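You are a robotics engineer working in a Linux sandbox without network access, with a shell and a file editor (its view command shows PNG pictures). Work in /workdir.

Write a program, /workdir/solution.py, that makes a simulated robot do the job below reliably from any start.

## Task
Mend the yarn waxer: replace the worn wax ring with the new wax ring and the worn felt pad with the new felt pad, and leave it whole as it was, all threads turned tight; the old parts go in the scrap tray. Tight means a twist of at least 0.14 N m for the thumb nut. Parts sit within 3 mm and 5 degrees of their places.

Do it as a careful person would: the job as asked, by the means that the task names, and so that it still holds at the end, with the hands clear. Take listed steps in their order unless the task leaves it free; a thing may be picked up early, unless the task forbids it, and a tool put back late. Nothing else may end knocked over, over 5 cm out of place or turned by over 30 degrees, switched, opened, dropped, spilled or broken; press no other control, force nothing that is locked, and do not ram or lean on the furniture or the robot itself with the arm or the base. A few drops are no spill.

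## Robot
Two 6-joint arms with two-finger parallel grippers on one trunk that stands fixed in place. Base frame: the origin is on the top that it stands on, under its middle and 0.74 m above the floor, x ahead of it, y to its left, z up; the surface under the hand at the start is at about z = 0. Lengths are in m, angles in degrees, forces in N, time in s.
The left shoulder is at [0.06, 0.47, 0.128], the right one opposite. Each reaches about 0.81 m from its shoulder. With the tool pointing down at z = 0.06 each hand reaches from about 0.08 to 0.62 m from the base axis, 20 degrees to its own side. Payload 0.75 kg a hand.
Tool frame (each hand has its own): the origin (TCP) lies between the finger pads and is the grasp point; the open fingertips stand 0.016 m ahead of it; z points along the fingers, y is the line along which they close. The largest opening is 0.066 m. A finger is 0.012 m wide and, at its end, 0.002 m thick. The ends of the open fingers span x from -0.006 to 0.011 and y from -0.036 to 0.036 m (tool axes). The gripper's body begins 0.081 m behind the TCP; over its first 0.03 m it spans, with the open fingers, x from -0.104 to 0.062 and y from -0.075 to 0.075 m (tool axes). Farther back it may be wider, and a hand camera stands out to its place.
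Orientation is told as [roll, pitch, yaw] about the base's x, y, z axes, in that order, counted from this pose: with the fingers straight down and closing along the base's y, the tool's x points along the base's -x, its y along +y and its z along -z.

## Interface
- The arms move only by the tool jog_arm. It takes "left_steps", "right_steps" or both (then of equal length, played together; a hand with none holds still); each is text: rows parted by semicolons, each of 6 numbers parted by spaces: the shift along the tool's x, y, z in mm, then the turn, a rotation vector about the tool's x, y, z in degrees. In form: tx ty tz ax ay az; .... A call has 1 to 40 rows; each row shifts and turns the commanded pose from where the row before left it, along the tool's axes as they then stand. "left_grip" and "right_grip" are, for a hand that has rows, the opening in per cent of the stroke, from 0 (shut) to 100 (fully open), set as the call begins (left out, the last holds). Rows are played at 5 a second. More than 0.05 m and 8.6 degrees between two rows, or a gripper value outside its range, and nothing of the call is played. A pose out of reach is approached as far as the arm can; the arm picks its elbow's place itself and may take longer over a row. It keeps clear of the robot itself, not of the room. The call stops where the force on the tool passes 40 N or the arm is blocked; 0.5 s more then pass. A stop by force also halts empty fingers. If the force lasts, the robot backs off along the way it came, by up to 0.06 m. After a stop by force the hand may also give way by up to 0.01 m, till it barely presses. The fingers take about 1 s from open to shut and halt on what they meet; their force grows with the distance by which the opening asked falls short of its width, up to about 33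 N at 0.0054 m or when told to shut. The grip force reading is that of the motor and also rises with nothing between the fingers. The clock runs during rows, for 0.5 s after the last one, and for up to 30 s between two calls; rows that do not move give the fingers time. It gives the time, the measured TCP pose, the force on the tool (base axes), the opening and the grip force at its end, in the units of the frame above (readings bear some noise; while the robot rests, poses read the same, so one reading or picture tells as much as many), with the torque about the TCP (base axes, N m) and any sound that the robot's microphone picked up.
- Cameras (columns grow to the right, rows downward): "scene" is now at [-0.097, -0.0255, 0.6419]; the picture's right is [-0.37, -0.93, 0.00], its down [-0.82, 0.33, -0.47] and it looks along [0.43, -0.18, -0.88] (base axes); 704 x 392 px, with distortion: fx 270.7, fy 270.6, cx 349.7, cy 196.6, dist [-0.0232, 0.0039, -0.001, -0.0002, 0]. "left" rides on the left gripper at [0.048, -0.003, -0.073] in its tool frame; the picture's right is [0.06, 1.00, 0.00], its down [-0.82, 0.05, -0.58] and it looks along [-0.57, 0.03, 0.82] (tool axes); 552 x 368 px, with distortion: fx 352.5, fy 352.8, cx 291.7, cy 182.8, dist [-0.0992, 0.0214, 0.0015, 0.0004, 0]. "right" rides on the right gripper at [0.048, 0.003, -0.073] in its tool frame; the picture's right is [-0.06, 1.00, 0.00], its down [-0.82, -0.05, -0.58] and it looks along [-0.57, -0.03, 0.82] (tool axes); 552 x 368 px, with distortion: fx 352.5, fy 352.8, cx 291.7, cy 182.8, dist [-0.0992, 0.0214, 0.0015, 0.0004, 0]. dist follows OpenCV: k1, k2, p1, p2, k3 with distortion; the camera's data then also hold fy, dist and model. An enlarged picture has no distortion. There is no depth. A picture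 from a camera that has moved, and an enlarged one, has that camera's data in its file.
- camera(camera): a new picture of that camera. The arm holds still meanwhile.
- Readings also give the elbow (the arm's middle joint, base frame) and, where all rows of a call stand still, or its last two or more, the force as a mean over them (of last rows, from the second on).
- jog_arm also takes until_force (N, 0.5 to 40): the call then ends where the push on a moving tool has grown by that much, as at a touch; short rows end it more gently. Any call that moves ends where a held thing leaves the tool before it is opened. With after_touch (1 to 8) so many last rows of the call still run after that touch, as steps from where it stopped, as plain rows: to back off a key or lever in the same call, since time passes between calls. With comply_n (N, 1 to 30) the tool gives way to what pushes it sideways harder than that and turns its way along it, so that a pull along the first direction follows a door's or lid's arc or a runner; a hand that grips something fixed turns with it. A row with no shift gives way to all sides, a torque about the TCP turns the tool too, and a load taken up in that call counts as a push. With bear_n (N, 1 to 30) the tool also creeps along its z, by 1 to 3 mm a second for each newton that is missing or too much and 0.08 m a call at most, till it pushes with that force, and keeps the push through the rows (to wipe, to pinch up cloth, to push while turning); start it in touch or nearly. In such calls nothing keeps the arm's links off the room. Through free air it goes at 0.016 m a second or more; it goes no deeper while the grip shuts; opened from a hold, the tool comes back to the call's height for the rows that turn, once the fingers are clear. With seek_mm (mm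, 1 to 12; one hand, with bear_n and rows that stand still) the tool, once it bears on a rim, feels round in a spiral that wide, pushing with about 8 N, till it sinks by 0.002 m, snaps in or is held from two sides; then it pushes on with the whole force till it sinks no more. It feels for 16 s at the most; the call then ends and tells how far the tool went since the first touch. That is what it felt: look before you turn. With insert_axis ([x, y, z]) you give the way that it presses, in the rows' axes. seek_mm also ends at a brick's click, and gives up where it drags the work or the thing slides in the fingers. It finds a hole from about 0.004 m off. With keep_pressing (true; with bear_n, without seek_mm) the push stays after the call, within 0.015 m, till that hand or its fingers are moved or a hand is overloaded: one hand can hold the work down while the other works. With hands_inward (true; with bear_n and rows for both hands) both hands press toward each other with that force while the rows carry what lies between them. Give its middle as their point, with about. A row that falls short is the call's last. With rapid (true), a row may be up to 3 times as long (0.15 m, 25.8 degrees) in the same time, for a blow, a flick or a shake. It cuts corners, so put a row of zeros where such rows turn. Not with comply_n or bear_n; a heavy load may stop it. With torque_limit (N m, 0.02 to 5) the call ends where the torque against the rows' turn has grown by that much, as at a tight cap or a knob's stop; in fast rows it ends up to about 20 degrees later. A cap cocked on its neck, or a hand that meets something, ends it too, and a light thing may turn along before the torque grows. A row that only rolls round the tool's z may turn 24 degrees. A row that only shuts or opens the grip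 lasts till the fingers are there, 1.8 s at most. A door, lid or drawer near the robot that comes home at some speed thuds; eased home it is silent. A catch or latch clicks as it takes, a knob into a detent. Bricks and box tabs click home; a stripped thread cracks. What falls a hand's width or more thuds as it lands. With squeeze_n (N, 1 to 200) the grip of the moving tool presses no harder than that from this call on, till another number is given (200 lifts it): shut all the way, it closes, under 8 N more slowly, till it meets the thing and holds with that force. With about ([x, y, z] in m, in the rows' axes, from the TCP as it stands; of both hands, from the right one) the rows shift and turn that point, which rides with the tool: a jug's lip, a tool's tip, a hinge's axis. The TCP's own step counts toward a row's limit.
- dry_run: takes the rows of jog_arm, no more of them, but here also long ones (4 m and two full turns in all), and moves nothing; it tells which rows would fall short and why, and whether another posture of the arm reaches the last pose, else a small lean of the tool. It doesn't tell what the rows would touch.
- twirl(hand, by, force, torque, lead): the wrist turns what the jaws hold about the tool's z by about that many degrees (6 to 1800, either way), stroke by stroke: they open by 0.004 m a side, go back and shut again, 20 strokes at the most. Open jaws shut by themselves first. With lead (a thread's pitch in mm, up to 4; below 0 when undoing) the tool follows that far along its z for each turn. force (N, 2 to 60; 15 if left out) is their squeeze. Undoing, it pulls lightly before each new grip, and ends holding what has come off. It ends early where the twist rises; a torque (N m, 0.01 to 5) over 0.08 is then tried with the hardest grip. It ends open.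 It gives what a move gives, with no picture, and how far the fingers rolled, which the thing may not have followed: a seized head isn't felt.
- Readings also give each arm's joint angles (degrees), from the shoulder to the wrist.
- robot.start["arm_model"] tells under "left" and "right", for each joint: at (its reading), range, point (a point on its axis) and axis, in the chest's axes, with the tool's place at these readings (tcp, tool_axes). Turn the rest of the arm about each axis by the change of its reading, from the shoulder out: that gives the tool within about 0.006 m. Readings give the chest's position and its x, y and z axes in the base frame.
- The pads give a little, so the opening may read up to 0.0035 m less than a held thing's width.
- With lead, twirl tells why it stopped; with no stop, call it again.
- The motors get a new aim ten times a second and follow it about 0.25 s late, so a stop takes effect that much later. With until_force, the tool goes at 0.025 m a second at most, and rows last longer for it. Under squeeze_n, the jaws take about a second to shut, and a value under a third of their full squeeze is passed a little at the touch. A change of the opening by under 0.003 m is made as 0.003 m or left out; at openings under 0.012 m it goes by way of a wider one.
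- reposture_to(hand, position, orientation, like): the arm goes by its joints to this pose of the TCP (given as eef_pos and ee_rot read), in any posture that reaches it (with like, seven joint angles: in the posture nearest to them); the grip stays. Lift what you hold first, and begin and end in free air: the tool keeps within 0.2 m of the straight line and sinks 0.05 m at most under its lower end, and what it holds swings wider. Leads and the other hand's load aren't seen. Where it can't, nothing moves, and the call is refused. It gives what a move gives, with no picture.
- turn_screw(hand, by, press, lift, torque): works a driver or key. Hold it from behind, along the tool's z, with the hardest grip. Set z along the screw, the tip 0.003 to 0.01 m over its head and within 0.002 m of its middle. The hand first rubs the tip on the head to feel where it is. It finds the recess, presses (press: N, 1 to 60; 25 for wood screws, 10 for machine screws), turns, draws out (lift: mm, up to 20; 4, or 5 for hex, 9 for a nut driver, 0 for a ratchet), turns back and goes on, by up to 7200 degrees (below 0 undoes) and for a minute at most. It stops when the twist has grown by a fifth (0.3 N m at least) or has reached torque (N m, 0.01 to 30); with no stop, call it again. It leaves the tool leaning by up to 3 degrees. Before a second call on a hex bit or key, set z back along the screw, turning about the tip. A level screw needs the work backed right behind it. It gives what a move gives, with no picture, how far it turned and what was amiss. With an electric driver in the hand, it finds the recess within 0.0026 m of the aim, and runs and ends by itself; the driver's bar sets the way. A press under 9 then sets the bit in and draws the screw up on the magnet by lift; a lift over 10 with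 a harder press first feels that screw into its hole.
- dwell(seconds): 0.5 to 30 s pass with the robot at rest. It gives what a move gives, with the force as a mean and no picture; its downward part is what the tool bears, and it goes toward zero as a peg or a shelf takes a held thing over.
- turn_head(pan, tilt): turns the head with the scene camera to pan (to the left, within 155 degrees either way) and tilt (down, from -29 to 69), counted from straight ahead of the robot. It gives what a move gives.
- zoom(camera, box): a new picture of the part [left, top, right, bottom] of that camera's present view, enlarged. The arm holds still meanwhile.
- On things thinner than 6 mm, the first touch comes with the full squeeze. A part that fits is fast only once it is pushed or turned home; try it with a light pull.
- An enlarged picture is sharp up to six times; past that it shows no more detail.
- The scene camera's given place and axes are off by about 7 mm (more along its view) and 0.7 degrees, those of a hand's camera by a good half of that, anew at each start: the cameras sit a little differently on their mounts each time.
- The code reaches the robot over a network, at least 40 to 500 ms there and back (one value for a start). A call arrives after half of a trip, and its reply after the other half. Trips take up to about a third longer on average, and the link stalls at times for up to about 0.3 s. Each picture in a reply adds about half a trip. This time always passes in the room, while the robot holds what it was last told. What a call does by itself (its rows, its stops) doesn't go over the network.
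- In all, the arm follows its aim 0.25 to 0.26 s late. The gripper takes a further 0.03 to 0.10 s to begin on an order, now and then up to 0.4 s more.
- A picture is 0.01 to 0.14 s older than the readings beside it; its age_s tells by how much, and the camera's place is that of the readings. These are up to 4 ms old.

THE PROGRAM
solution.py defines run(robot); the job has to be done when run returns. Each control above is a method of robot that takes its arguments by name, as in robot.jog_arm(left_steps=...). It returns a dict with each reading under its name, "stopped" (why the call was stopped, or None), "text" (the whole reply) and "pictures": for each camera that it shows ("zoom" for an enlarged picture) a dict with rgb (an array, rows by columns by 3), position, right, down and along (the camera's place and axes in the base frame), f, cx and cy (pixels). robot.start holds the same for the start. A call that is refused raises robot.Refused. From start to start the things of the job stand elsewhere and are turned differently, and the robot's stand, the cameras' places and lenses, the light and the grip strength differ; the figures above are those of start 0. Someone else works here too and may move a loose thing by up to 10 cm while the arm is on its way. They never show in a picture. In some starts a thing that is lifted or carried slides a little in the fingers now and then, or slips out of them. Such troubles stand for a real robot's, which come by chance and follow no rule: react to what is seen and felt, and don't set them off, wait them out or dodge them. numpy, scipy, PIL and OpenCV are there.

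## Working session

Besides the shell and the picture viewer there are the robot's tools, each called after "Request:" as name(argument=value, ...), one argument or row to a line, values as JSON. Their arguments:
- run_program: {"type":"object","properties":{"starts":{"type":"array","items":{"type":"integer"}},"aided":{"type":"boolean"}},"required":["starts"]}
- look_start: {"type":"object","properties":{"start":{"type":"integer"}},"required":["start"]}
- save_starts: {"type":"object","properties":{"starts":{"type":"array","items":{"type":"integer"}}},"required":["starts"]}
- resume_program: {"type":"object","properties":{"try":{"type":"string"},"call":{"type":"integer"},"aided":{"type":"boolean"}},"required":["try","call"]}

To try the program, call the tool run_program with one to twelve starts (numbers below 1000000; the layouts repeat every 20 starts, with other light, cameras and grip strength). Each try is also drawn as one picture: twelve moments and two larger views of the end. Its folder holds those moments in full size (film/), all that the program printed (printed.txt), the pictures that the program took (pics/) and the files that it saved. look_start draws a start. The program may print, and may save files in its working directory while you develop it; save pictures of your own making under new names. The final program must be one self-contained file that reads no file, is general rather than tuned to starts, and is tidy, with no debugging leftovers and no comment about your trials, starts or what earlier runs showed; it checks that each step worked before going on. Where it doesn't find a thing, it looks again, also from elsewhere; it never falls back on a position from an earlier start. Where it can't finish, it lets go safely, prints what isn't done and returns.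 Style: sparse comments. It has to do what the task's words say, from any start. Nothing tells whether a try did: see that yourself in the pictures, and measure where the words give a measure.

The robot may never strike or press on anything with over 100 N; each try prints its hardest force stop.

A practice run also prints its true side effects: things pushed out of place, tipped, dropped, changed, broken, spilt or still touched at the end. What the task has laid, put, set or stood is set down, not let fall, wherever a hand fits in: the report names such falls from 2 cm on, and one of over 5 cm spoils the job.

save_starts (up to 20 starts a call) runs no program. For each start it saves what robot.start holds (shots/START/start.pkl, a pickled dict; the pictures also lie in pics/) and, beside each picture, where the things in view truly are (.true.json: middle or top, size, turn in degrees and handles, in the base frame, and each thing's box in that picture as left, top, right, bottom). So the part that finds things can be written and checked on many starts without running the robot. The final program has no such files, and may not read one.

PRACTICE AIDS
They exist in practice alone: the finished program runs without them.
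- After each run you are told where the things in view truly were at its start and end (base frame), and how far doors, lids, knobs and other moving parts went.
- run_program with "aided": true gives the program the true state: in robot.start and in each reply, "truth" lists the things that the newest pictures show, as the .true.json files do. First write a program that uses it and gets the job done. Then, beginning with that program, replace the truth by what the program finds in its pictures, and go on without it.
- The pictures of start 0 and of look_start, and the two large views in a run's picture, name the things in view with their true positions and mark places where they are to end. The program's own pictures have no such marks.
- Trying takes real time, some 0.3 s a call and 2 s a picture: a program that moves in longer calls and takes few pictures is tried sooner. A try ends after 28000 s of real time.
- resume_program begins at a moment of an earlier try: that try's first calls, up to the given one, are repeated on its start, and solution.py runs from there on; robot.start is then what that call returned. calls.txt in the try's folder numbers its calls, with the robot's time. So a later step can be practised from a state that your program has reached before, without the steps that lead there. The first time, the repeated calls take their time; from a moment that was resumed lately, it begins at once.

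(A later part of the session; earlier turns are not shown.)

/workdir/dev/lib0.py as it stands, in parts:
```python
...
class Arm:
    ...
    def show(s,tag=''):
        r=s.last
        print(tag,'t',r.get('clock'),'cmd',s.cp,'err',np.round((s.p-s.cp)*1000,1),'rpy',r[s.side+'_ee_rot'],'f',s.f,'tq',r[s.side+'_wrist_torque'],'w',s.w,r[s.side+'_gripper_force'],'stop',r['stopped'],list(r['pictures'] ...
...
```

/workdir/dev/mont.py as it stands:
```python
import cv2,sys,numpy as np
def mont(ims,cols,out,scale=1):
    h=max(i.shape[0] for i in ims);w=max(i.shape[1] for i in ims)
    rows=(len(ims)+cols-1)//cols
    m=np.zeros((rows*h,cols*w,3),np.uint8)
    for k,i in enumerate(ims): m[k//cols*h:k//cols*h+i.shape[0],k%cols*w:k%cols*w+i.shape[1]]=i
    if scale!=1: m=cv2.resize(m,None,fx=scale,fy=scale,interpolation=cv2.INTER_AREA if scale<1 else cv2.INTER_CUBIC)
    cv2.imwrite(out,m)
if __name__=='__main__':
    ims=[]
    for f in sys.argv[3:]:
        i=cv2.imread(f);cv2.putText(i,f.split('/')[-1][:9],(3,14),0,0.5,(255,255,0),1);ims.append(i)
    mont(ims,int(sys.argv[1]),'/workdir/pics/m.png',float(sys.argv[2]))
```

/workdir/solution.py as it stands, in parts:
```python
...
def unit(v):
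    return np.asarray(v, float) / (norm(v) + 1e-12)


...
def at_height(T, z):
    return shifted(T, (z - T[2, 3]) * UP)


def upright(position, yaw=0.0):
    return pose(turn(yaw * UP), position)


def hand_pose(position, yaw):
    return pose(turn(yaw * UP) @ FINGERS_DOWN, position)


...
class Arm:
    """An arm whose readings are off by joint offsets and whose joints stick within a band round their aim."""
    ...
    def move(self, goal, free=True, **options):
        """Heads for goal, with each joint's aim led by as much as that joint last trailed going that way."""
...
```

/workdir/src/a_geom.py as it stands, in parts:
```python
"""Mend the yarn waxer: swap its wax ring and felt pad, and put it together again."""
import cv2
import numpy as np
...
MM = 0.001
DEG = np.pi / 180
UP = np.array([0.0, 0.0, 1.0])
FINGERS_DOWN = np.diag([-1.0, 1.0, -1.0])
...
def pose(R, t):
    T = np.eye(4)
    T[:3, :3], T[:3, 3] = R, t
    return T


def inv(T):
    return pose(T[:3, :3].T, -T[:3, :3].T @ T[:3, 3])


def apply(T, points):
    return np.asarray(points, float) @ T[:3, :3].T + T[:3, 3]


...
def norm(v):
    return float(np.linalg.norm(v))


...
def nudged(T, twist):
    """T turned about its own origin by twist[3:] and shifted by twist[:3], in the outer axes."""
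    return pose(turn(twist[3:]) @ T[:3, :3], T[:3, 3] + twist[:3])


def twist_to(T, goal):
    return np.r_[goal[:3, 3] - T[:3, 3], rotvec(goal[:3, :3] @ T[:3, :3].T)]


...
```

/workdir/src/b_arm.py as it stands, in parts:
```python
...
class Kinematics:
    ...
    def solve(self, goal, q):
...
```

View /workdir/pics/m.png

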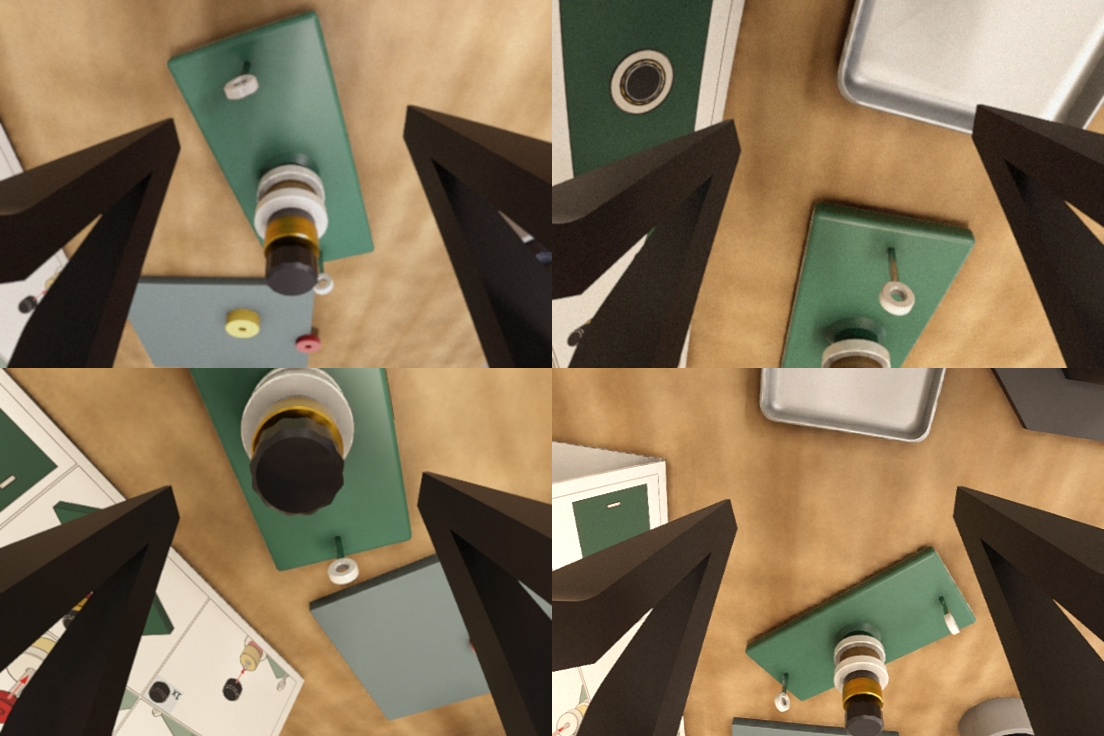

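```bash
cd /workdir; cat > src/c_shapes.py <<'E'
def circle(radius, z, count=60):
    angle = np.arange(count) * 2 * np.pi / count
    return np.c_[radius * np.cos(angle), radius * np.sin(angle), np.full(count, z)]


def puck(radius, bottom, top, bevel):
    rings = [(radius - bevel, bottom), (radius, bottom + bevel), (radius, top - bevel), (radius - bevel, top)]
    return np.vstack([circle(r, z) for r, z in rings])


def slab(half_length, half_width, bottom, top, rounding):
    arc = np.radians([0, 30, 60, 90])
    a, e = (grid.ravel() for grid in np.meshgrid(arc, arc))
    corner = rounding * np.c_[np.cos(e) * np.cos(a), np.cos(e) * np.sin(a), np.sin(e)]
    corner += np.array([half_length, half_width, (top - bottom) / 2]) - rounding
    return np.vstack([corner * signs for signs in product((1, -1), repeat=3)]) + (top + bottom) / 2 * UP


def grid(half_length, half_width, z, step=0.01):
    axes = [np.linspace(-half, half, int(2 * half / step) + 2) for half in (half_length, half_width)]
    x, y = np.meshgrid(*axes)
    return np.c_[x.ravel(), y.ravel(), np.full(x.size, z)]


TIPS = 16.1 * MM
TIP_MIDDLE = 3.4 * MM
FINGER = np.array([[13.5, 12.7, -8.9], [8.5, 1.9, 16.1], [8.5, -0.1, 16.1], [-1.3, -0.1, 16.1], [-15.7, 3.9, -23.9],
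                   [18.5, 23.5, -33.9], [-22.9, 5.9, -43.9], [20, 70, -40], [-20, 70, -40]]) * MM


def fingers(opening):
    return [(FINGER + [0, opening / 2, 0]) * [1, side, 1] for side in (1, -1)]


PLATE_HALF = np.array([0.11, 0.05])
PLATE_TOP = 17.3 * MM
PLATE = slab(109.7 * MM, 49.7 * MM, 5.2 * MM, PLATE_TOP, 4 * MM)
STUD_TOP = 108 * MM
TRAY_HALF, TRAY_FLOOR, TRAY_RIM = np.array([0.075, 0.06]), 4 * MM, 22 * MM
BOARD_HALF, BOARD_TOP = np.array([0.1, 0.11]), 12 * MM
E
cat > src/d_vision.py <<'E'
class View:
    """A picture with its lens, the camera's pose and the outlines of what is known to stand in front."""

    def __init__(self, picture):
        self.rgb = cv2.GaussianBlur(picture["rgb"].astype(np.float32), (0, 0), 0.7) + 5
        self.size = np.array(self.rgb.shape[1::-1])
        self.focal = np.array([picture["f"], picture.get("fy", picture["f"])])
        self.centre = np.array([picture["cx"], picture["cy"]])
        self.lens = np.array(picture.get("dist", np.zeros(5)), float)
        axes = Rotation.from_matrix(np.transpose([picture["right"], picture["down"], picture["along"]]))
        self.pose = pose(axes.as_matrix(), picture["position"])
        self.screens = []

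    def flat(self, points):
        local = (points - self.pose[:3, 3]) @ self.pose[:3, :3]
        return np.clip(local[..., :2] / np.maximum(local[..., 2:], 0.005), -50, 50)

    def pixels(self, points):
        x, y = np.moveaxis(np.clip(self.flat(points), -1.6, 1.6), -1, 0)
        k1, k2, p1, p2, k3 = self.lens
        r = x * x + y * y
        k = 1 + r * (k1 + r * (k2 + r * k3))
        bent = [x * k + 2 * p1 * x * y + p2 * (r + 2 * x * x), y * k + p1 * (r + 2 * y * y) + 2 * p2 * x * y]
        return np.stack(bent, -1) * self.focal + self.centre

    def outline(self, solid):
        """The corners of a convex solid's silhouette, in order."""
        return solid[cv2.convexHull(np.float32(1000 * self.flat(solid)), returnPoints=False).ravel()]

    def covered(self, points, outline, margin):
        corners = self.flat(outline)
        sides = np.roll(corners, -1, 0) - corners
        inward = sides[:, ::-1] * [-1, 1] / (np.linalg.norm(sides, axis=1, keepdims=True) + 1e-12)
        return (self.flat(points) @ inward.T - (corners * inward).sum(1) > -margin / self.focal[0]).all(-1)

    def shows(self, points, margin=3):
        uv = self.pixels(points)
        shown = ((uv > margin) & (uv < self.size - 1 - margin)).all(-1)
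        for screen in self.screens:
            shown &= ~self.covered(points, screen, margin)
        return shown

    def along(self, outline, count):
        """Points spread evenly over an outline as it is seen, and its direction at them."""
        sides = np.roll(outline, -1, 0) - outline
        lengths = np.linalg.norm(self.flat(outline + sides) - self.flat(outline), axis=1)
        ends = np.cumsum(lengths)
        way = (np.arange(count) + 0.5) / count * ends[-1]
        i = np.searchsorted(ends, way)
        return outline[i] + sides[i] * (1 - (ends[i] - way) / lengths[i])[:, None], sides[i]

    def across(self, points, directions):
        """The pixels of points on an outline, and the outward normals there."""
        uv = self.pixels(points)
        step = self.pixels(points + 1e-5 * directions / np.linalg.norm(directions, axis=-1, keepdims=True)) - uv
        return uv, step[..., ::-1] * [1, -1] / (np.linalg.norm(step, axis=-1, keepdims=True) + 1e-12)


def sample(image, uv):
    uv = np.float32(uv)
    return cv2.remap(image, uv[..., 0], uv[..., 1], cv2.INTER_LINEAR, borderMode=cv2.BORDER_REPLICATE)


def find_edges(image, uv, normals, reach):
    """Where, along each normal, a one-channel image falls most steeply or a colour image changes most."""
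    way = np.arange(-reach - 1.5, reach + 1.51, 0.5)
    profile = sample(image, uv[:, None] + way[:, None] * normals[:, None])
    slope, way = profile[:, :-4] - profile[:, 4:], way[2:-2]
    slope = np.maximum(slope, 0) if image.ndim == 2 else np.linalg.norm(slope, axis=2)
    peaks = slope[:, 1:-1] * (slope[:, 1:-1] >= np.maximum(slope[:, :-2], slope[:, 2:]))
    rows, best = np.arange(len(uv)), np.argmax(peaks * np.exp(-0.5 * (way[1:-1] / reach) ** 2), 1)
    a, b, c = (slope[rows, best + k] for k in range(3))
    offset = way[best + 1] + 0.25 * np.clip((a - c) / np.minimum(a - 2 * b + c, -1e-6), -1, 1)
    return uv + offset[:, None] * normals, peaks[rows, best]


class Fit:
    """Moves a thing from pose T, within the covariance spread, till its contours lie on the picture's edges.

    contours(T, reach) lists (image, points, directions) for the stretches that should show.
    """
    CONTRAST = 0.5

    def __init__(self, view, T, spread, contours, reaches, twist=np.zeros(6)):
        self.twist, self.spread, self.pose, self.share, self.count = twist.copy(), spread, T, 0.0, 0
        prior = np.linalg.inv(spread)
        for reach in reaches:
            now = nudged(T, self.twist)
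            local, normals, edges, strength = self.measure(view, now, contours(now, reach), reach)
            if len(local) < 8:
                return
            scale, usable = max(0.5, reach / 4), strength > self.CONTRAST
            for _ in range(3):
                points = apply(nudged(T, self.twist), local)
                misses = ((view.pixels(points) - edges) * normals).sum(1)
                slopes = np.transpose([((view.pixels(points + 1e-6 * axis) - edges) * normals).sum(1) - misses
                                       for axis in np.eye(3)]) / 1e-6
                J = np.c_[slopes, np.cross(points - T[:3, 3] - self.twist[:3], slopes)]
                weights = usable / (scale ** 2 + misses ** 2) / 4
                information = J.T * weights @ J + prior
                self.twist -= np.linalg.solve(information, J.T @ (weights * misses) + prior @ self.twist)
        self.pose, self.spread = nudged(T, self.twist), np.linalg.inv(information)
        self.count = int((usable & (abs(misses) < 2.4 * scale)).sum())
        self.share = self.count / len(misses)

    @staticmethod
    def measure(view, T, contours, reach):
        found = [(np.zeros((0, 3)), np.zeros((0, 2)), np.zeros((0, 2)), np.zeros(0))]
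        for image, points, directions in contours:
            shown = view.shows(points, min(reach, 4) + 2)
            if shown.any():
                uv, normals = view.across(points[shown], directions[shown])
                found.append((apply(inv(T), points[shown]), normals) + find_edges(image, uv, normals, reach))
        return [np.concatenate(column) for column in zip(*found)]


def variances(*deviations):
    return np.diag(np.hstack(deviations) ** 2)


def find_mount(view, hand, opening):
    """The camera's true pose in the tool frame, from where the fingers show in its picture."""
    darkness, lines = -np.sqrt(view.rgb.mean(2)), []
    for side, finger in zip((1, -1), fingers(opening)):
        for a, b, count, inset in ((0, 1, 14, 0.08), (2, 3, 8, 0.2), (3, 4, 14, 0.08)):
            share = np.linspace(inset, 1 - inset, count)[:, None]
            points = apply(inv(view.pose) @ hand, finger[a] + share * (finger[b] - finger[a]))
            lines.append((points, side * np.gradient(points, axis=0)))

    def contours(T, reach):
        return [(darkness, apply(T, points), -directions @ T[:3, :3].T) for points, directions in lines]

    spread = variances([4 * MM] * 3, [0.25 * DEG] * 3)
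    fit = Fit(view, view.pose, spread, contours, (30, 25, 15, 8, 5, 3, 2))
    return inv(hand) @ view.pose @ inv(fit.pose) @ view.pose, fit.share
E
sed -i 's/^import cv2$/from itertools import product\n\nimport cv2/' src/a_geom.py
cat > dev/load.py <<'E'
import pickle,sys,glob,json,os,time
sys.path.insert(0,'/workdir/dev')
from mont import mont
for _f in sorted(glob.glob('/workdir/src/*.py')): exec(compile(open(_f).read(),_f,'exec'))
np.set_printoptions(precision=2,suppress=True,linewidth=190)
def readpose(r,side):
    return pose(Rotation.from_euler("xyz", r[side + "_ee_rot"], degrees=True).as_matrix()@FINGERS_DOWN,r[side+"_eef_pos"])
def bgr(v): return np.ascontiguousarray(np.clip(v.rgb-5,0,255).astype(np.uint8)[...,::-1])
def dots(im,uv,c=(255,0,255),r=0):
    for u in uv.reshape(-1,2):
        if np.all(abs(u)<3000): cv2.circle(im,tuple(np.int32(u.round())),r,c,-1)
E
cat > dev/t1.py <<'E'
exec(open('/workdir/dev/load.py').read())
X=[]
for s in range(20):
    d=pickle.load(open(f'/workdir/shots/{s}/start.pkl','rb'));o=[]
    for side in ('right','left'):
        v=View(d['pictures'][side]);H=readpose(d,side);m,sh=find_mount(v,H,.0661);x=twist_to(inv(H)@v.pose,m);X.append(x)
        o+=[(inv(H)@v.pose)[:3,3]*1e3,x[:3]*1e3,np.degrees(x[3:]),round(sh,2)]
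    if s<8:print(s,*o)
print(np.mean(X,0)*1e3,np.std(X,0)*1e3)
E
python3 dev/t1.py
```

```text
0 [ 47.07   1.85 -73.83] [ 1.14  1.58 -1.05] [0.08 0.01 0.01] 1.0 [ 47.38  -3.15 -73.37] [-5.97  2.76  5.07] [-0.25 -0.03  0.16] 1.0
1 [ 46.46   3.41 -73.95] [-0.   -1.63  3.29] [ 0.16  0.04 -0.22] 1.0 [ 45.52  -2.72 -70.68] [  6.85  -0.17 -10.83] [-0.13 -0.08  0.12] 0.96
2 [ 48.86   3.   -73.53] [-2.08 -3.32  1.99] [-0.05  0.05  0.2 ] 0.96 [ 47.74  -2.73 -72.75] [ 5.81  1.35 -7.98] [-0.38  0.08  0.37] 1.0
3 [ 46.84   2.94 -73.92] [-0.36 -2.57 -0.49] [ 0.12 -0.12  0.11] 0.99 [ 47.43  -2.6  -73.44] [ 6.17  0.12 -4.79] [ 0.06  0.04 -0.26] 1.0
4 [ 47.61   4.16 -73.63] [-2.28 -2.24  4.2 ] [ 0.16 -0.01  0.15] 0.75 [ 47.73  -2.09 -73.63] [ 3.74  1.6  -3.31] [ 0.08  0.05 -0.28] 0.97
5 [ 46.63   2.64 -73.73] [-2.71 -0.21 -0.28] [-0.12 -0.04  0.34] 0.97 [ 47.29  -3.21 -73.47] [ 2.93 -3.07 -6.2 ] [ 0.24 -0.04 -0.26] 1.0
6 [ 48.56   1.83 -73.92] [-2.65  0.6  -2.51] [ 0.18 -0.06  0.05] 0.94 [ 47.93  -3.27 -73.33] [-4.46  2.17  5.35] [-0.31 -0.04  0.38] 0.96
7 [ 48.68   3.07 -74.1 ] [ 3.77 -0.08 -1.97] [-0.17  0.07  0.13] 1.0 [ 48.16  -2.7  -73.25] [-3.97  1.1   5.68] [-0.11 -0.01 -0.17] 0.99
[-0.83  0.56  0.51 -0.71 -0.26  0.46] [3.52 2.07 4.18 2.72 1.34 3.49]
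```

```bash
cd /workdir; python3 - <<'E'
import re
s=open('src/d_vision.py').read()
s=s.replace('''    spread = variances([4 * MM] * 3, [0.25 * DEG] * 3)
''','''    spread = variances([3 * MM] * 3, [0.3 * DEG] * 3)
    spread[:3, :3] += np.outer(view.pose[:3, 2], view.pose[:3, 2]) * (7 * MM) ** 2
''')
open('src/d_vision.py','w').write(s)
E
cat > src/e_calib.py <<'E'
class Calibration:
    """A Kalman filter over the errors of both arms and of the head camera, with the waxer as its landmark."""
    ARM = np.r_[np.array([0.6, 0.8, 0.5, 2.5, 1.5, 1.7]) * DEG, [0.4 * MM] * 3, [0.3 * DEG] * 3]
    SLACK = variances([0.4 * MM] * 3, [0.1 * DEG] * 3)

    def __init__(self):
        self.state = np.zeros(33)
        self.errors = {"right": self.state[:12], "left": self.state[12:24], "scene": self.state[24:30]}
        self.spread = variances(self.ARM, self.ARM, [8 * MM] * 3, [0.7 * DEG] * 3, np.zeros(3))

    @property
    def waxer(self):
        return upright([*self.state[30:32], 0], self.state[32])

    def place_waxer(self, T):
        self.state[30:] = *T[:2, 3], np.arctan2(T[1, 0], T[0, 0])
        self.spread[30:], self.spread[:, 30:] = 0, 0
        self.loosen_waxer(20 * MM, 4 * DEG)

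    def loosen_waxer(self, shift, angle):
        self.spread[30:, 30:] += variances(shift, shift, angle)

    def sight(self, view, camera, contours, reaches, guess=None):
        """Learns from a view of the waxer and gives its pose there. camera() is the pose under the present errors."""
        kept = self.state.copy()
        for stage in (reaches, (3, 2)):
            view.pose, T, H = camera(), self.waxer, np.zeros((6, 33))
            for i in range(33):
                self.state[i] += 1e-5
                H[:, i] = twist_to(T, view.pose @ inv(camera()) @ self.waxer) / 1e-5
                self.state[i] -= 1e-5
            expected = H @ self.spread @ H.T + self.SLACK
            fit = Fit(view, T, expected, contours, stage, twist_to(T, T if guess is None else guess))
            if fit.share < 0.55 or fit.count < 30:
                self.state[:] = kept
                return None
            gain = self.spread @ H.T @ np.linalg.inv(expected)
            self.state += gain @ fit.twist
            guess = camera() @ inv(view.pose) @ fit.pose
        self.spread -= gain @ (expected - fit.spread) @ gain.T
        view.pose = camera()
        return guess
E
python3 - <<'E'
s=open('/workdir/src/d_vision.py').read()
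s=s.replace('''        self.screens = []

''','''        self.screens = []

    @property
    def pose(self):
        return self._pose

    @pose.setter
    def pose(self, T):
        self._pose = T

''') if 0 else s
E
cat > dev/t_open.py <<'E'
import pickle
def run(robot):
    s=robot.start;LOG=[dict(start=s)]
    tr={t['name']:t for t in s['truth'] if 'centre' in t}
    H={k:Arm(robot,k,np.zeros(12)) for k in ('right','left')}
    def pic(tag,side):
        r=robot.camera(camera=side);LOG.append(dict(tag=tag,side=side,reply=r))
    for k,sg in (('right',-1),('left',1)):
        a=H[k];a.move(at_height(a.pose,max(a.pose[2,3],0.2)));a.move(hand_pose([0.3,sg*0.45,0.21],-sg*0.0));pic('aside',k)
    robot.turn_head(pan=-5,tilt=62)
    r=robot.camera(camera='scene');LOG.append(dict(tag='scene',reply=r));v=View(r['pictures']['scene'])
    def zoom(tag,P):
        uv=v.pixels(P);box=np.r_[np.maximum(uv.min(0),0),np.minimum(uv.max(0),v.size)]
        LOG.append(dict(tag=tag,reply=robot.zoom(camera='scene',box=[int(b) for b in box])))
    zoom('table',grid(.26,.52,0)+[0.3,-0.05,0])
    W=np.array(tr['yarn waxer']['centre'])*[1,1,0]
    zoom('waxerzoom',apply(upright(W,tr['yarn waxer']['yaw']*DEG),grid(.14,.08,0.02)))
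    def vantage(a,P,back,z):
        d=(P-a.chain.shoulder)*[1,1,0];yaw=np.arctan2(d[1],d[0]);back=max(back,norm(d)-0.54)
        return at_height(hand_pose(P-unit(d)*back,yaw),z)
    for k,sg in (('right',-1),('left',1)):
        a=H[k]
        for back,z in ((.11,.17),(.07,.16)):
            a.move(vantage(a,W,back,z));pic('waxer',k)
        if k=='right':
            T=[t for t in s['truth'] if t['name']=='scrap tray'][0];T=np.array(T.get('top',T.get('centre')))*[1,1,0]
            a.move(vantage(a,T,0.0,.16));pic('tray',k)
        else:
            for n in ('wax ring','felt pad'):
                if n not in tr: continue
                P=np.array(tr[n]['centre'])*[1,1,0]
                a.move(vantage(a,P,.04,.16));pic(n,k);a.move(vantage(a,P,.025,.09));pic(n,k);a.move(vantage(a,P,.04,.16))
        a.move(hand_pose([0.3,sg*0.45,0.21],0))
    pickle.dump(LOG,open('log.pkl','wb'))
E
cat src/*.py dev/t_open.py > solution.py
```

```text
(no output)
```

Request:
run_program(
  starts=[3,5,6,10,12,13],
  aided=true,
)

```text
start 3: the program ran to its end; ended at 36 s after 32 calls; force stops 0; side effects: none; picture: runs/016_start3/film.png
truly, at the start (base frame, m): yarn waxer middle [0.219, -0.12, 0.054], turned -106.0 degrees; porcelain disc middle [0.219, -0.12, 0.039], turned -106.0 degrees; wax ring middle [0.17, 0.129, 0.02], turned 136.0 degrees; porcelain disc middle [0.219, -0.12, 0.064], turned -106.0 degrees; felt pad middle [0.262, 0.141, 0.017], turned 138.0 degrees; brass weight middle [0.219, -0.12, 0.086], turned -106.0 degrees; thumb nut middle [0.219, -0.12, 0.105], turned -106.0 degrees; scrap tray top [0.218, -0.345, 0.004], turned -83.0 degrees; scrap tray middle [0.218, -0.345, 0.011], turned -83.0 degrees; leaflet middle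 [0.431, -0.123, 0.133], turned -90.0 degrees; waxer parts board middle [0.198, 0.15, 0.006], turned -89.0 degrees
truly, at the end (base frame, m): yarn waxer middle [0.219, -0.12, 0.054], turned -106.0 degrees; porcelain disc middle [0.219, -0.12, 0.039], turned -106.0 degrees; wax ring middle [0.17, 0.129, 0.02], turned 136.0 degrees; porcelain disc middle [0.219, -0.12, 0.064], turned -106.0 degrees; felt pad middle [0.262, 0.141, 0.017], turned 138.0 degrees; brass weight middle [0.219, -0.12, 0.086], turned -106.0 degrees; thumb nut middle [0.219, -0.12, 0.105], turned -106.0 degrees; worn wax ring middle [0.219, -0.12, 0.052], turned -106.0 degrees; worn felt pad middle [0.219, -0.12, 0.073], turned -106.0 degrees; scrap tray top [0.218, -0.345, 0.004], turned -83.0 degrees; scrap tray middle [0.218, -0.345, 0.011], turned -83.0 degrees; leaflet middle [0.431, -0.123, 0.133], turned -90.0 degrees; waxer parts board middle [0.198, 0.15, 0.006], turned -89.0 degrees

start 5: the program ran to its end; ended at 32 s after 32 calls; force stops 0; side effects: none; picture: runs/016_start5/film.png
truly, at the start (base frame, m): yarn waxer middle [0.26, 0.006, 0.054], turned -71.0 degrees; porcelain disc middle [0.26, 0.006, 0.039], turned -71.0 degrees; wax ring middle [0.246, 0.226, 0.02], turned -114.0 degrees; porcelain disc middle [0.26, 0.006, 0.064], turned -71.0 degrees; felt pad middle [0.417, 0.214, 0.017], turned -16.0 degrees; brass weight middle [0.26, 0.006, 0.086], turned -71.0 degrees; thumb nut middle [0.26, 0.006, 0.105], turned -71.0 degrees; scrap tray top [0.331, -0.267, 0.004], turned -87.0 degrees; waxer parts board middle [0.346, 0.273, 0.006], turned -87.0 degrees; scrap tray middle [0.331, -0.267, 0.011], turned -87.0 degrees; leaflet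 middle [0.606, -0.034, 0.133], turned -88.0 degrees
truly, at the end (base frame, m): yarn waxer middle [0.26, 0.006, 0.054], turned -71.0 degrees; porcelain disc middle [0.26, 0.006, 0.039], turned -71.0 degrees; wax ring middle [0.246, 0.226, 0.02], turned -114.0 degrees; porcelain disc middle [0.26, 0.006, 0.064], turned -71.0 degrees; felt pad middle [0.417, 0.214, 0.017], turned -16.0 degrees; brass weight middle [0.26, 0.006, 0.086], turned -71.0 degrees; thumb nut middle [0.26, 0.006, 0.105], turned -71.0 degrees; worn wax ring middle [0.26, 0.006, 0.052], turned -71.0 degrees; worn felt pad middle [0.26, 0.006, 0.073], turned -71.0 degrees; scrap tray top [0.331, -0.267, 0.004], turned -87.0 degrees; waxer parts board middle [0.346, 0.273, 0.006], turned -87.0 degrees; scrap tray middle [0.331, -0.267, 0.011], turned -87.0 degrees

start 6: the program ran to its end; ended at 44 s after 32 calls; force stops 0; side effects: none; picture: runs/016_start6/film.png
truly, at the start (base frame, m): yarn waxer middle [0.14, -0.02, 0.054], turned -77.0 degrees; porcelain disc middle [0.14, -0.02, 0.039], turned -77.0 degrees; wax ring middle [0.188, 0.223, 0.02], turned -39.0 degrees; porcelain disc middle [0.14, -0.02, 0.064], turned -77.0 degrees; felt pad middle [0.288, 0.212, 0.017], turned 121.0 degrees; brass weight middle [0.14, -0.02, 0.086], turned -77.0 degrees; thumb nut middle [0.14, -0.02, 0.105], turned -77.0 degrees; scrap tray top [0.209, -0.273, 0.004], turned -108.0 degrees; leaflet middle [0.497, -0.079, 0.133], turned -84.0 degrees; waxer parts board middle [0.217, 0.26, 0.006], turned -73.0 degrees; scrap tray middle [0.209, -0.273, 0.011], turned -108.0 degrees
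truly, at the end (base frame, m): yarn waxer middle [0.14, -0.02, 0.054], turned -77.0 degrees; porcelain disc middle [0.14, -0.02, 0.039], turned -77.0 degrees; wax ring middle [0.188, 0.223, 0.02], turned -39.0 degrees; porcelain disc middle [0.14, -0.02, 0.064], turned -77.0 degrees; felt pad middle [0.288, 0.212, 0.017], turned 121.0 degrees; brass weight middle [0.14, -0.02, 0.086], turned -77.0 degrees; thumb nut middle [0.14, -0.02, 0.105], turned -77.0 degrees; worn wax ring middle [0.14, -0.02, 0.052], turned -77.0 degrees; worn felt pad middle [0.14, -0.02, 0.073], turned -77.0 degrees; scrap tray top [0.209, -0.273, 0.004], turned -108.0 degrees; waxer parts board middle [0.217, 0.26, 0.006], turned -73.0 degrees; scrap tray middle [0.209, -0.273, 0.011], turned -108.0 degrees; leaflet middle [0.497, -0.079, 0.133], turned -84.0 degrees

start 10: the program ran to its end; ended at 34 s after 32 calls; force stops 0; side effects: none; picture: runs/016_start10/film.png
truly, at the start (base frame, m): yarn waxer middle [0.197, -0.051, 0.054], turned -41.0 degrees; porcelain disc middle [0.197, -0.051, 0.039], turned -41.0 degrees; wax ring middle [0.228, 0.192, 0.02], turned 177.0 degrees; porcelain disc middle [0.197, -0.051, 0.064], turned -41.0 degrees; felt pad middle [0.406, 0.189, 0.017], turned 130.0 degrees; brass weight middle [0.197, -0.051, 0.086], turned -41.0 degrees; thumb nut middle [0.197, -0.051, 0.105], turned -41.0 degrees; scrap tray top [0.346, -0.301, 0.004], turned -70.0 degrees; scrap tray middle [0.346, -0.301, 0.011], turned -70.0 degrees; leaflet middle [0.595, 0.088, 0.133], turned -93.0 degrees; waxer parts board middle [0.332, 0.267, 0.006], turned -91.0 degrees
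truly, at the end (base frame, m): yarn waxer middle [0.197, -0.051, 0.054], turned -41.0 degrees; porcelain disc middle [0.197, -0.051, 0.039], turned -41.0 degrees; wax ring middle [0.228, 0.192, 0.02], turned 177.0 degrees; porcelain disc middle [0.197, -0.051, 0.064], turned -41.0 degrees; felt pad middle [0.406, 0.189, 0.017], turned 130.0 degrees; brass weight middle [0.197, -0.051, 0.086], turned -41.0 degrees; thumb nut middle [0.197, -0.051, 0.105], turned -41.0 degrees; worn wax ring middle [0.197, -0.051, 0.052], turned -41.0 degrees; worn felt pad middle [0.197, -0.051, 0.073], turned -41.0 degrees; scrap tray top [0.346, -0.301, 0.004], turned -70.0 degrees; scrap tray middle [0.346, -0.301, 0.011], turned -70.0 degrees; waxer parts board middle [0.332, 0.267, 0.006], turned -91.0 degrees

start 12: the program ran to its end; ended at 40 s after 32 calls; force stops 0; side effects: none; picture: runs/016_start12/film.png
truly, at the start (base frame, m): yarn waxer middle [0.253, -0.028, 0.054], turned -103.0 degrees; porcelain disc middle [0.253, -0.028, 0.039], turned -103.0 degrees; wax ring middle [0.347, 0.214, 0.02], turned 107.0 degrees; porcelain disc middle [0.253, -0.028, 0.064], turned -103.0 degrees; felt pad middle [0.229, 0.268, 0.013], turned -104.0 degrees; brass weight middle [0.253, -0.028, 0.086], turned -103.0 degrees; thumb nut middle [0.253, -0.028, 0.105], turned -103.0 degrees; scrap tray top [0.303, -0.27, 0.004], turned -107.0 degrees; waxer parts board middle [0.345, 0.255, 0.006], turned -90.0 degrees; scrap tray middle [0.303, -0.27, 0.011], turned -107.0 degrees; leaflet middle [0.585, 0.035, 0.133], turned -85.0 degrees
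truly, at the end (base frame, m): yarn waxer middle [0.253, -0.028, 0.054], turned -103.0 degrees; porcelain disc middle [0.253, -0.028, 0.039], turned -103.0 degrees; wax ring middle [0.347, 0.214, 0.02], turned 107.0 degrees; porcelain disc middle [0.253, -0.028, 0.064], turned -103.0 degrees; felt pad middle [0.229, 0.268, 0.013], turned -104.0 degrees; brass weight middle [0.253, -0.028, 0.086], turned -103.0 degrees; thumb nut middle [0.253, -0.028, 0.105], turned -103.0 degrees; worn wax ring middle [0.253, -0.028, 0.052], turned -103.0 degrees; worn felt pad middle [0.253, -0.028, 0.073], turned -103.0 degrees; scrap tray top [0.303, -0.27, 0.004], turned -107.0 degrees; scrap tray middle [0.303, -0.27, 0.011], turned -107.0 degrees; waxer parts board middle [0.345, 0.255, 0.006], turned -90.0 degrees

start 13: the program ran to its end; ended at 34 s after 32 calls; force stops 0; side effects: none; picture: runs/016_start13/film.png
truly, at the start (base frame, m): yarn waxer middle [0.349, -0.011, 0.054], turned -97.0 degrees; porcelain disc middle [0.349, -0.011, 0.039], turned -97.0 degrees; wax ring middle [0.229, 0.171, 0.017], turned 132.0 degrees; porcelain disc middle [0.349, -0.011, 0.064], turned -97.0 degrees; felt pad middle [0.245, 0.281, 0.017], turned -46.0 degrees; brass weight middle [0.349, -0.011, 0.086], turned -97.0 degrees; thumb nut middle [0.349, -0.011, 0.105], turned -97.0 degrees; worn wax ring middle [0.349, -0.011, 0.052], turned -97.0 degrees; worn felt pad middle [0.349, -0.011, 0.073], turned -97.0 degrees; scrap tray top [0.315, -0.289, 0.004], turned -96.0 degrees; waxer parts board middle [0.345, 0.255, 0.006], turned -90.0 degrees; leaflet middle [0.557, -0.103, 0.133], turned -81.0 degrees; scrap tray middle [0.315, -0.289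, 0.011], turned -96.0 degrees
truly, at the end (base frame, m): yarn waxer middle [0.349, -0.011, 0.054], turned -97.0 degrees; porcelain disc middle [0.349, -0.011, 0.039], turned -97.0 degrees; wax ring middle [0.229, 0.171, 0.017], turned 132.0 degrees; porcelain disc middle [0.349, -0.011, 0.064], turned -97.0 degrees; felt pad middle [0.245, 0.281, 0.017], turned -46.0 degrees; brass weight middle [0.349, -0.011, 0.086], turned -97.0 degrees; thumb nut middle [0.349, -0.011, 0.105], turned -97.0 degrees; worn wax ring middle [0.349, -0.011, 0.052], turned -97.0 degrees; worn felt pad middle [0.349, -0.011, 0.073], turned -97.0 degrees; scrap tray top [0.315, -0.289, 0.004], turned -96.0 degrees; scrap tray middle [0.315, -0.289, 0.011], turned -96.0 degrees; waxer parts board middle [0.345, 0.255, 0.006], turned -90.0 degrees; leaflet middle [0.557, -0.103, 0.133], turned -81.0 degrees
```

```bash
cd /workdir; cat > dev/t2.py <<'E'
exec(open('/workdir/dev/load.py').read())
ims=[]
for s in (3,5,6,10,12,13):
    LOG=pickle.load(open(f'runs/016_start{s}/log.pkl','rb'))
    ims.append([l for l in LOG if l.get('tag')=='table'][0]['reply']['pictures']['zoom']['rgb'][...,::-1])
print([ (l.get('tag'),l.get('side')) for l in LOG]); print(LOG[1]['reply'].keys())
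mont(ims,2,'pics/m.png',1)
E
python3 dev/t2.py
```

```text
[(None, None), ('aside', 'right'), ('aside', 'left'), ('scene', None), ('table', None), ('waxerzoom', None), ('waxer', 'right'), ('waxer', 'right'), ('tray', 'right'), ('waxer', 'left'), ('waxer', 'left'), ('wax ring', 'left'), ('wax ring', 'left'), ('felt pad', 'left'), ('felt pad', 'left')]
dict_keys(['stopped', 'text', 'taken', 'truth', 'pictures'])
```

View /workdir/pics/m.png

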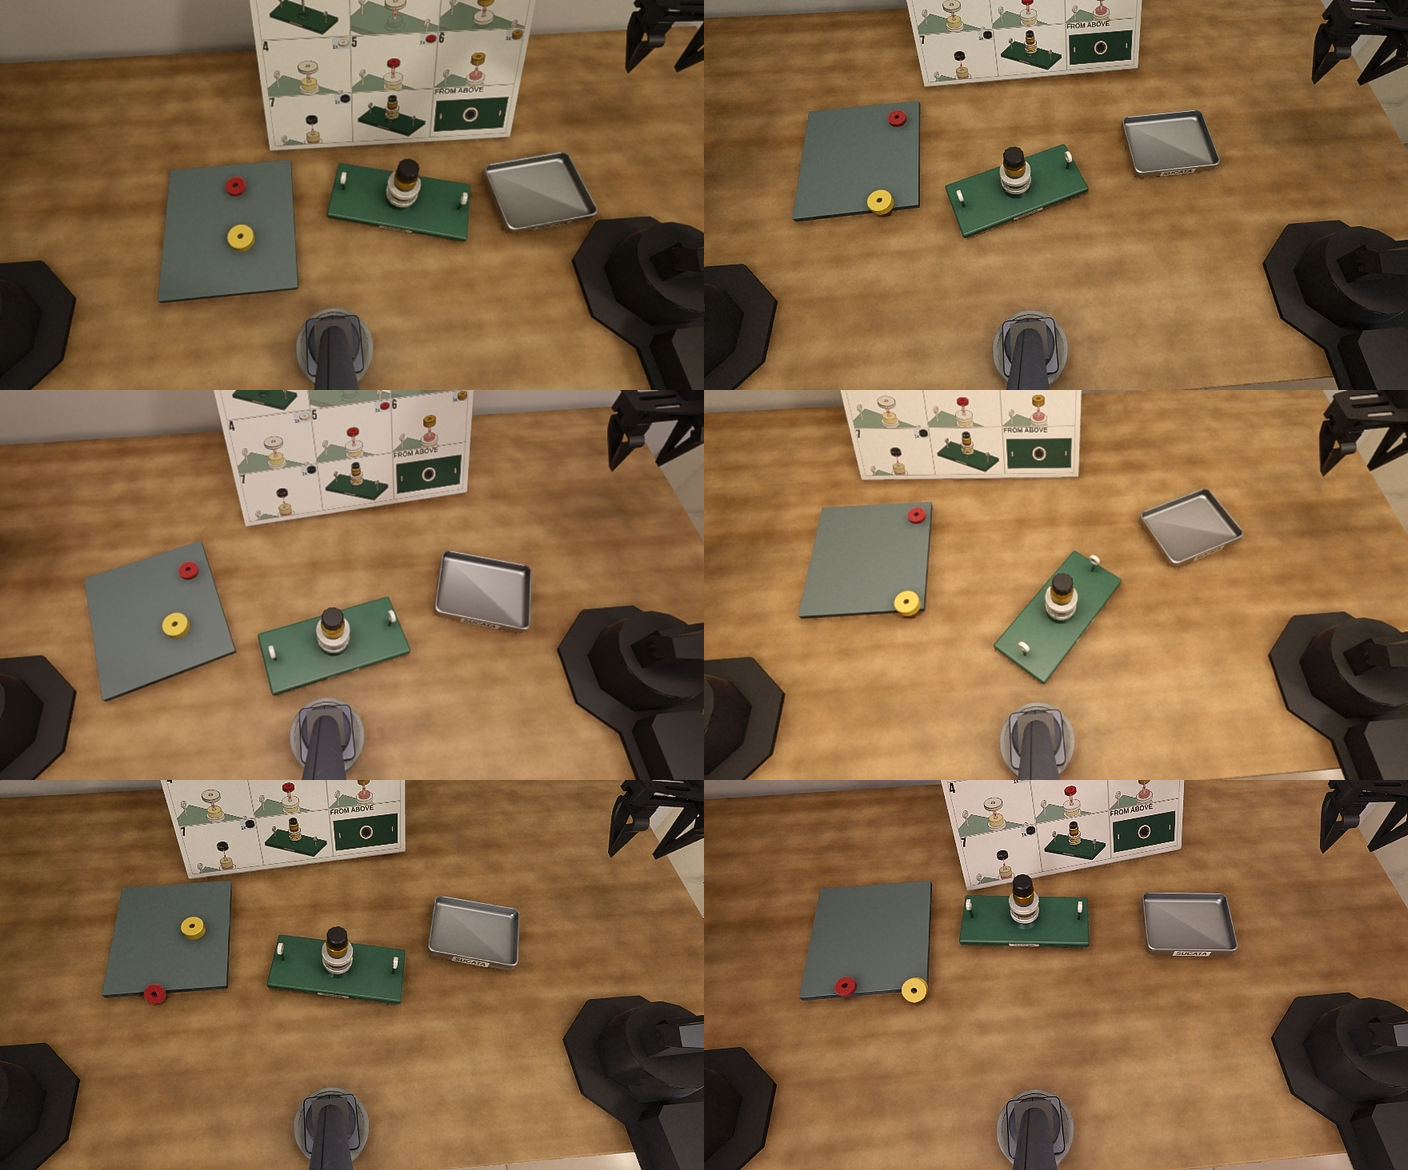

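```bash
cd /workdir; cat > dev/t3.py <<'E'
exec(open('/workdir/dev/load.py').read())
def tint(rgb):
    L=np.log(rgb);return np.stack([L[...,0]-L[...,1],L[...,1]-L[...,2],L[...,1]],-1)
R={}
for s in range(20):
    d=pickle.load(open(f'/workdir/shots/{s}/start.pkl','rb'))
    tr={}
    for c in ('scene','left','right'):
        for t in json.load(open(f'/workdir/shots/{s}/pics/000_{c}.true.json'))['things']:
            if 'centre' in t: tr[t['name']]=t
    for c in ('scene','left','right'):
        v=View(d['pictures'][c]);T=tint(v.rgb)
        if c!='scene': v.screens=[v.outline(apply(readpose(d,c),f)) for f in fingers(.0661)]
        def col(P):
            ok=v.shows(P)
            return np.median(sample(T,v.pixels(P[ok])[None])[0],0) if ok.sum()>len(P)*.15 else None
        P=grid(.2,.45,0)+[.25,0,0];P=P[v.shows(P)];C=sample(T,v.pixels(P)[None])[0];C=C[(C[:,0]>.12)&(C[:,1]>.2)]
        if len(C)<30: continue
        w=np.median(C,0);R.setdefault(c+' wood',[]).append(w);R.setdefault(c+' woodsd',[]).append(np.percentile(abs(C-w),90,axis=0))
        for n,h,z in (('yarn waxer',(.09,.03),.017),('scrap tray',(.05,.04),.005),('waxer parts board',(.07,.07),.012)):
            if n in tr:
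                x=col(apply(upright(np.array(tr[n]['centre'])*[1,1,0],tr[n]['yaw']*DEG),grid(*h,z)))
                if x is not None and c=='scene':R.setdefault(c+' '+n,[]).append(x-w)
for k in sorted(R):print(k.ljust(26),len(R[k]),np.percentile(R[k],[0,15,50,85,100],axis=0).T.round(2).tolist())
E
python3 dev/t3.py
```

```text
left wood                  20 [[0.25, 0.27, 0.29, 0.31, 0.34], [0.37, 0.42, 0.46, 0.5, 0.54], [4.66, 4.75, 4.87, 4.96, 5.06]]
left woodsd                20 [[0.02, 0.03, 0.06, 0.06, 0.09], [0.02, 0.04, 0.08, 0.09, 0.22], [0.09, 0.12, 0.26, 0.3, 0.38]]
right wood                 20 [[0.24, 0.28, 0.3, 0.33, 0.38], [0.36, 0.42, 0.47, 0.51, 0.56], [4.49, 4.65, 4.74, 4.92, 5.04]]
right woodsd               20 [[0.04, 0.05, 0.05, 0.07, 0.08], [0.05, 0.06, 0.07, 0.09, 0.11], [0.14, 0.22, 0.26, 0.32, 0.59]]
scene scrap tray           20 [[-0.27, -0.25, -0.23, -0.21, -0.18], [-0.45, -0.42, -0.39, -0.37, -0.34], [-0.0, 0.07, 0.16, 0.21, 0.24]]
scene waxer parts board    17 [[-0.4, -0.37, -0.35, -0.31, -0.29], [-0.44, -0.4, -0.39, -0.37, -0.35], [-0.28, -0.21, -0.14, -0.01, 0.05]]
scene wood                 20 [[0.23, 0.28, 0.31, 0.32, 0.35], [0.4, 0.43, 0.49, 0.51, 0.55], [4.42, 4.59, 4.72, 4.84, 4.99]]
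scene woodsd               20 [[0.05, 0.06, 0.06, 0.07, 0.08], [0.07, 0.08, 0.09, 0.11, 0.15], [0.22, 0.26, 0.28, 0.32, 0.36]]
scene yarn waxer           20 [[-0.75, -0.71, -0.63, -0.58, -0.44], [-0.25, -0.24, -0.21, -0.18, -0.16], [-0.4, -0.2, -0.1, -0.03, 0.04]]
```

```bash
cd /workdir; cat > dev/t2.py <<'E'
exec(open('/workdir/dev/load.py').read())
ims=[]
for s,i in ((3,12),(3,14),(5,12),(6,14),(10,12),(12,14),(13,12),(13,9),(12,8)):
    LOG=pickle.load(open(f'runs/016_start{s}/log.pkl','rb'))
    ims.append(LOG[i]['reply']['pictures'][LOG[i]['side']]['rgb'][...,::-1])
mont(ims,3,'pics/m.png',.9)
E
python3 dev/t2.py
```

```text
(no output)
```

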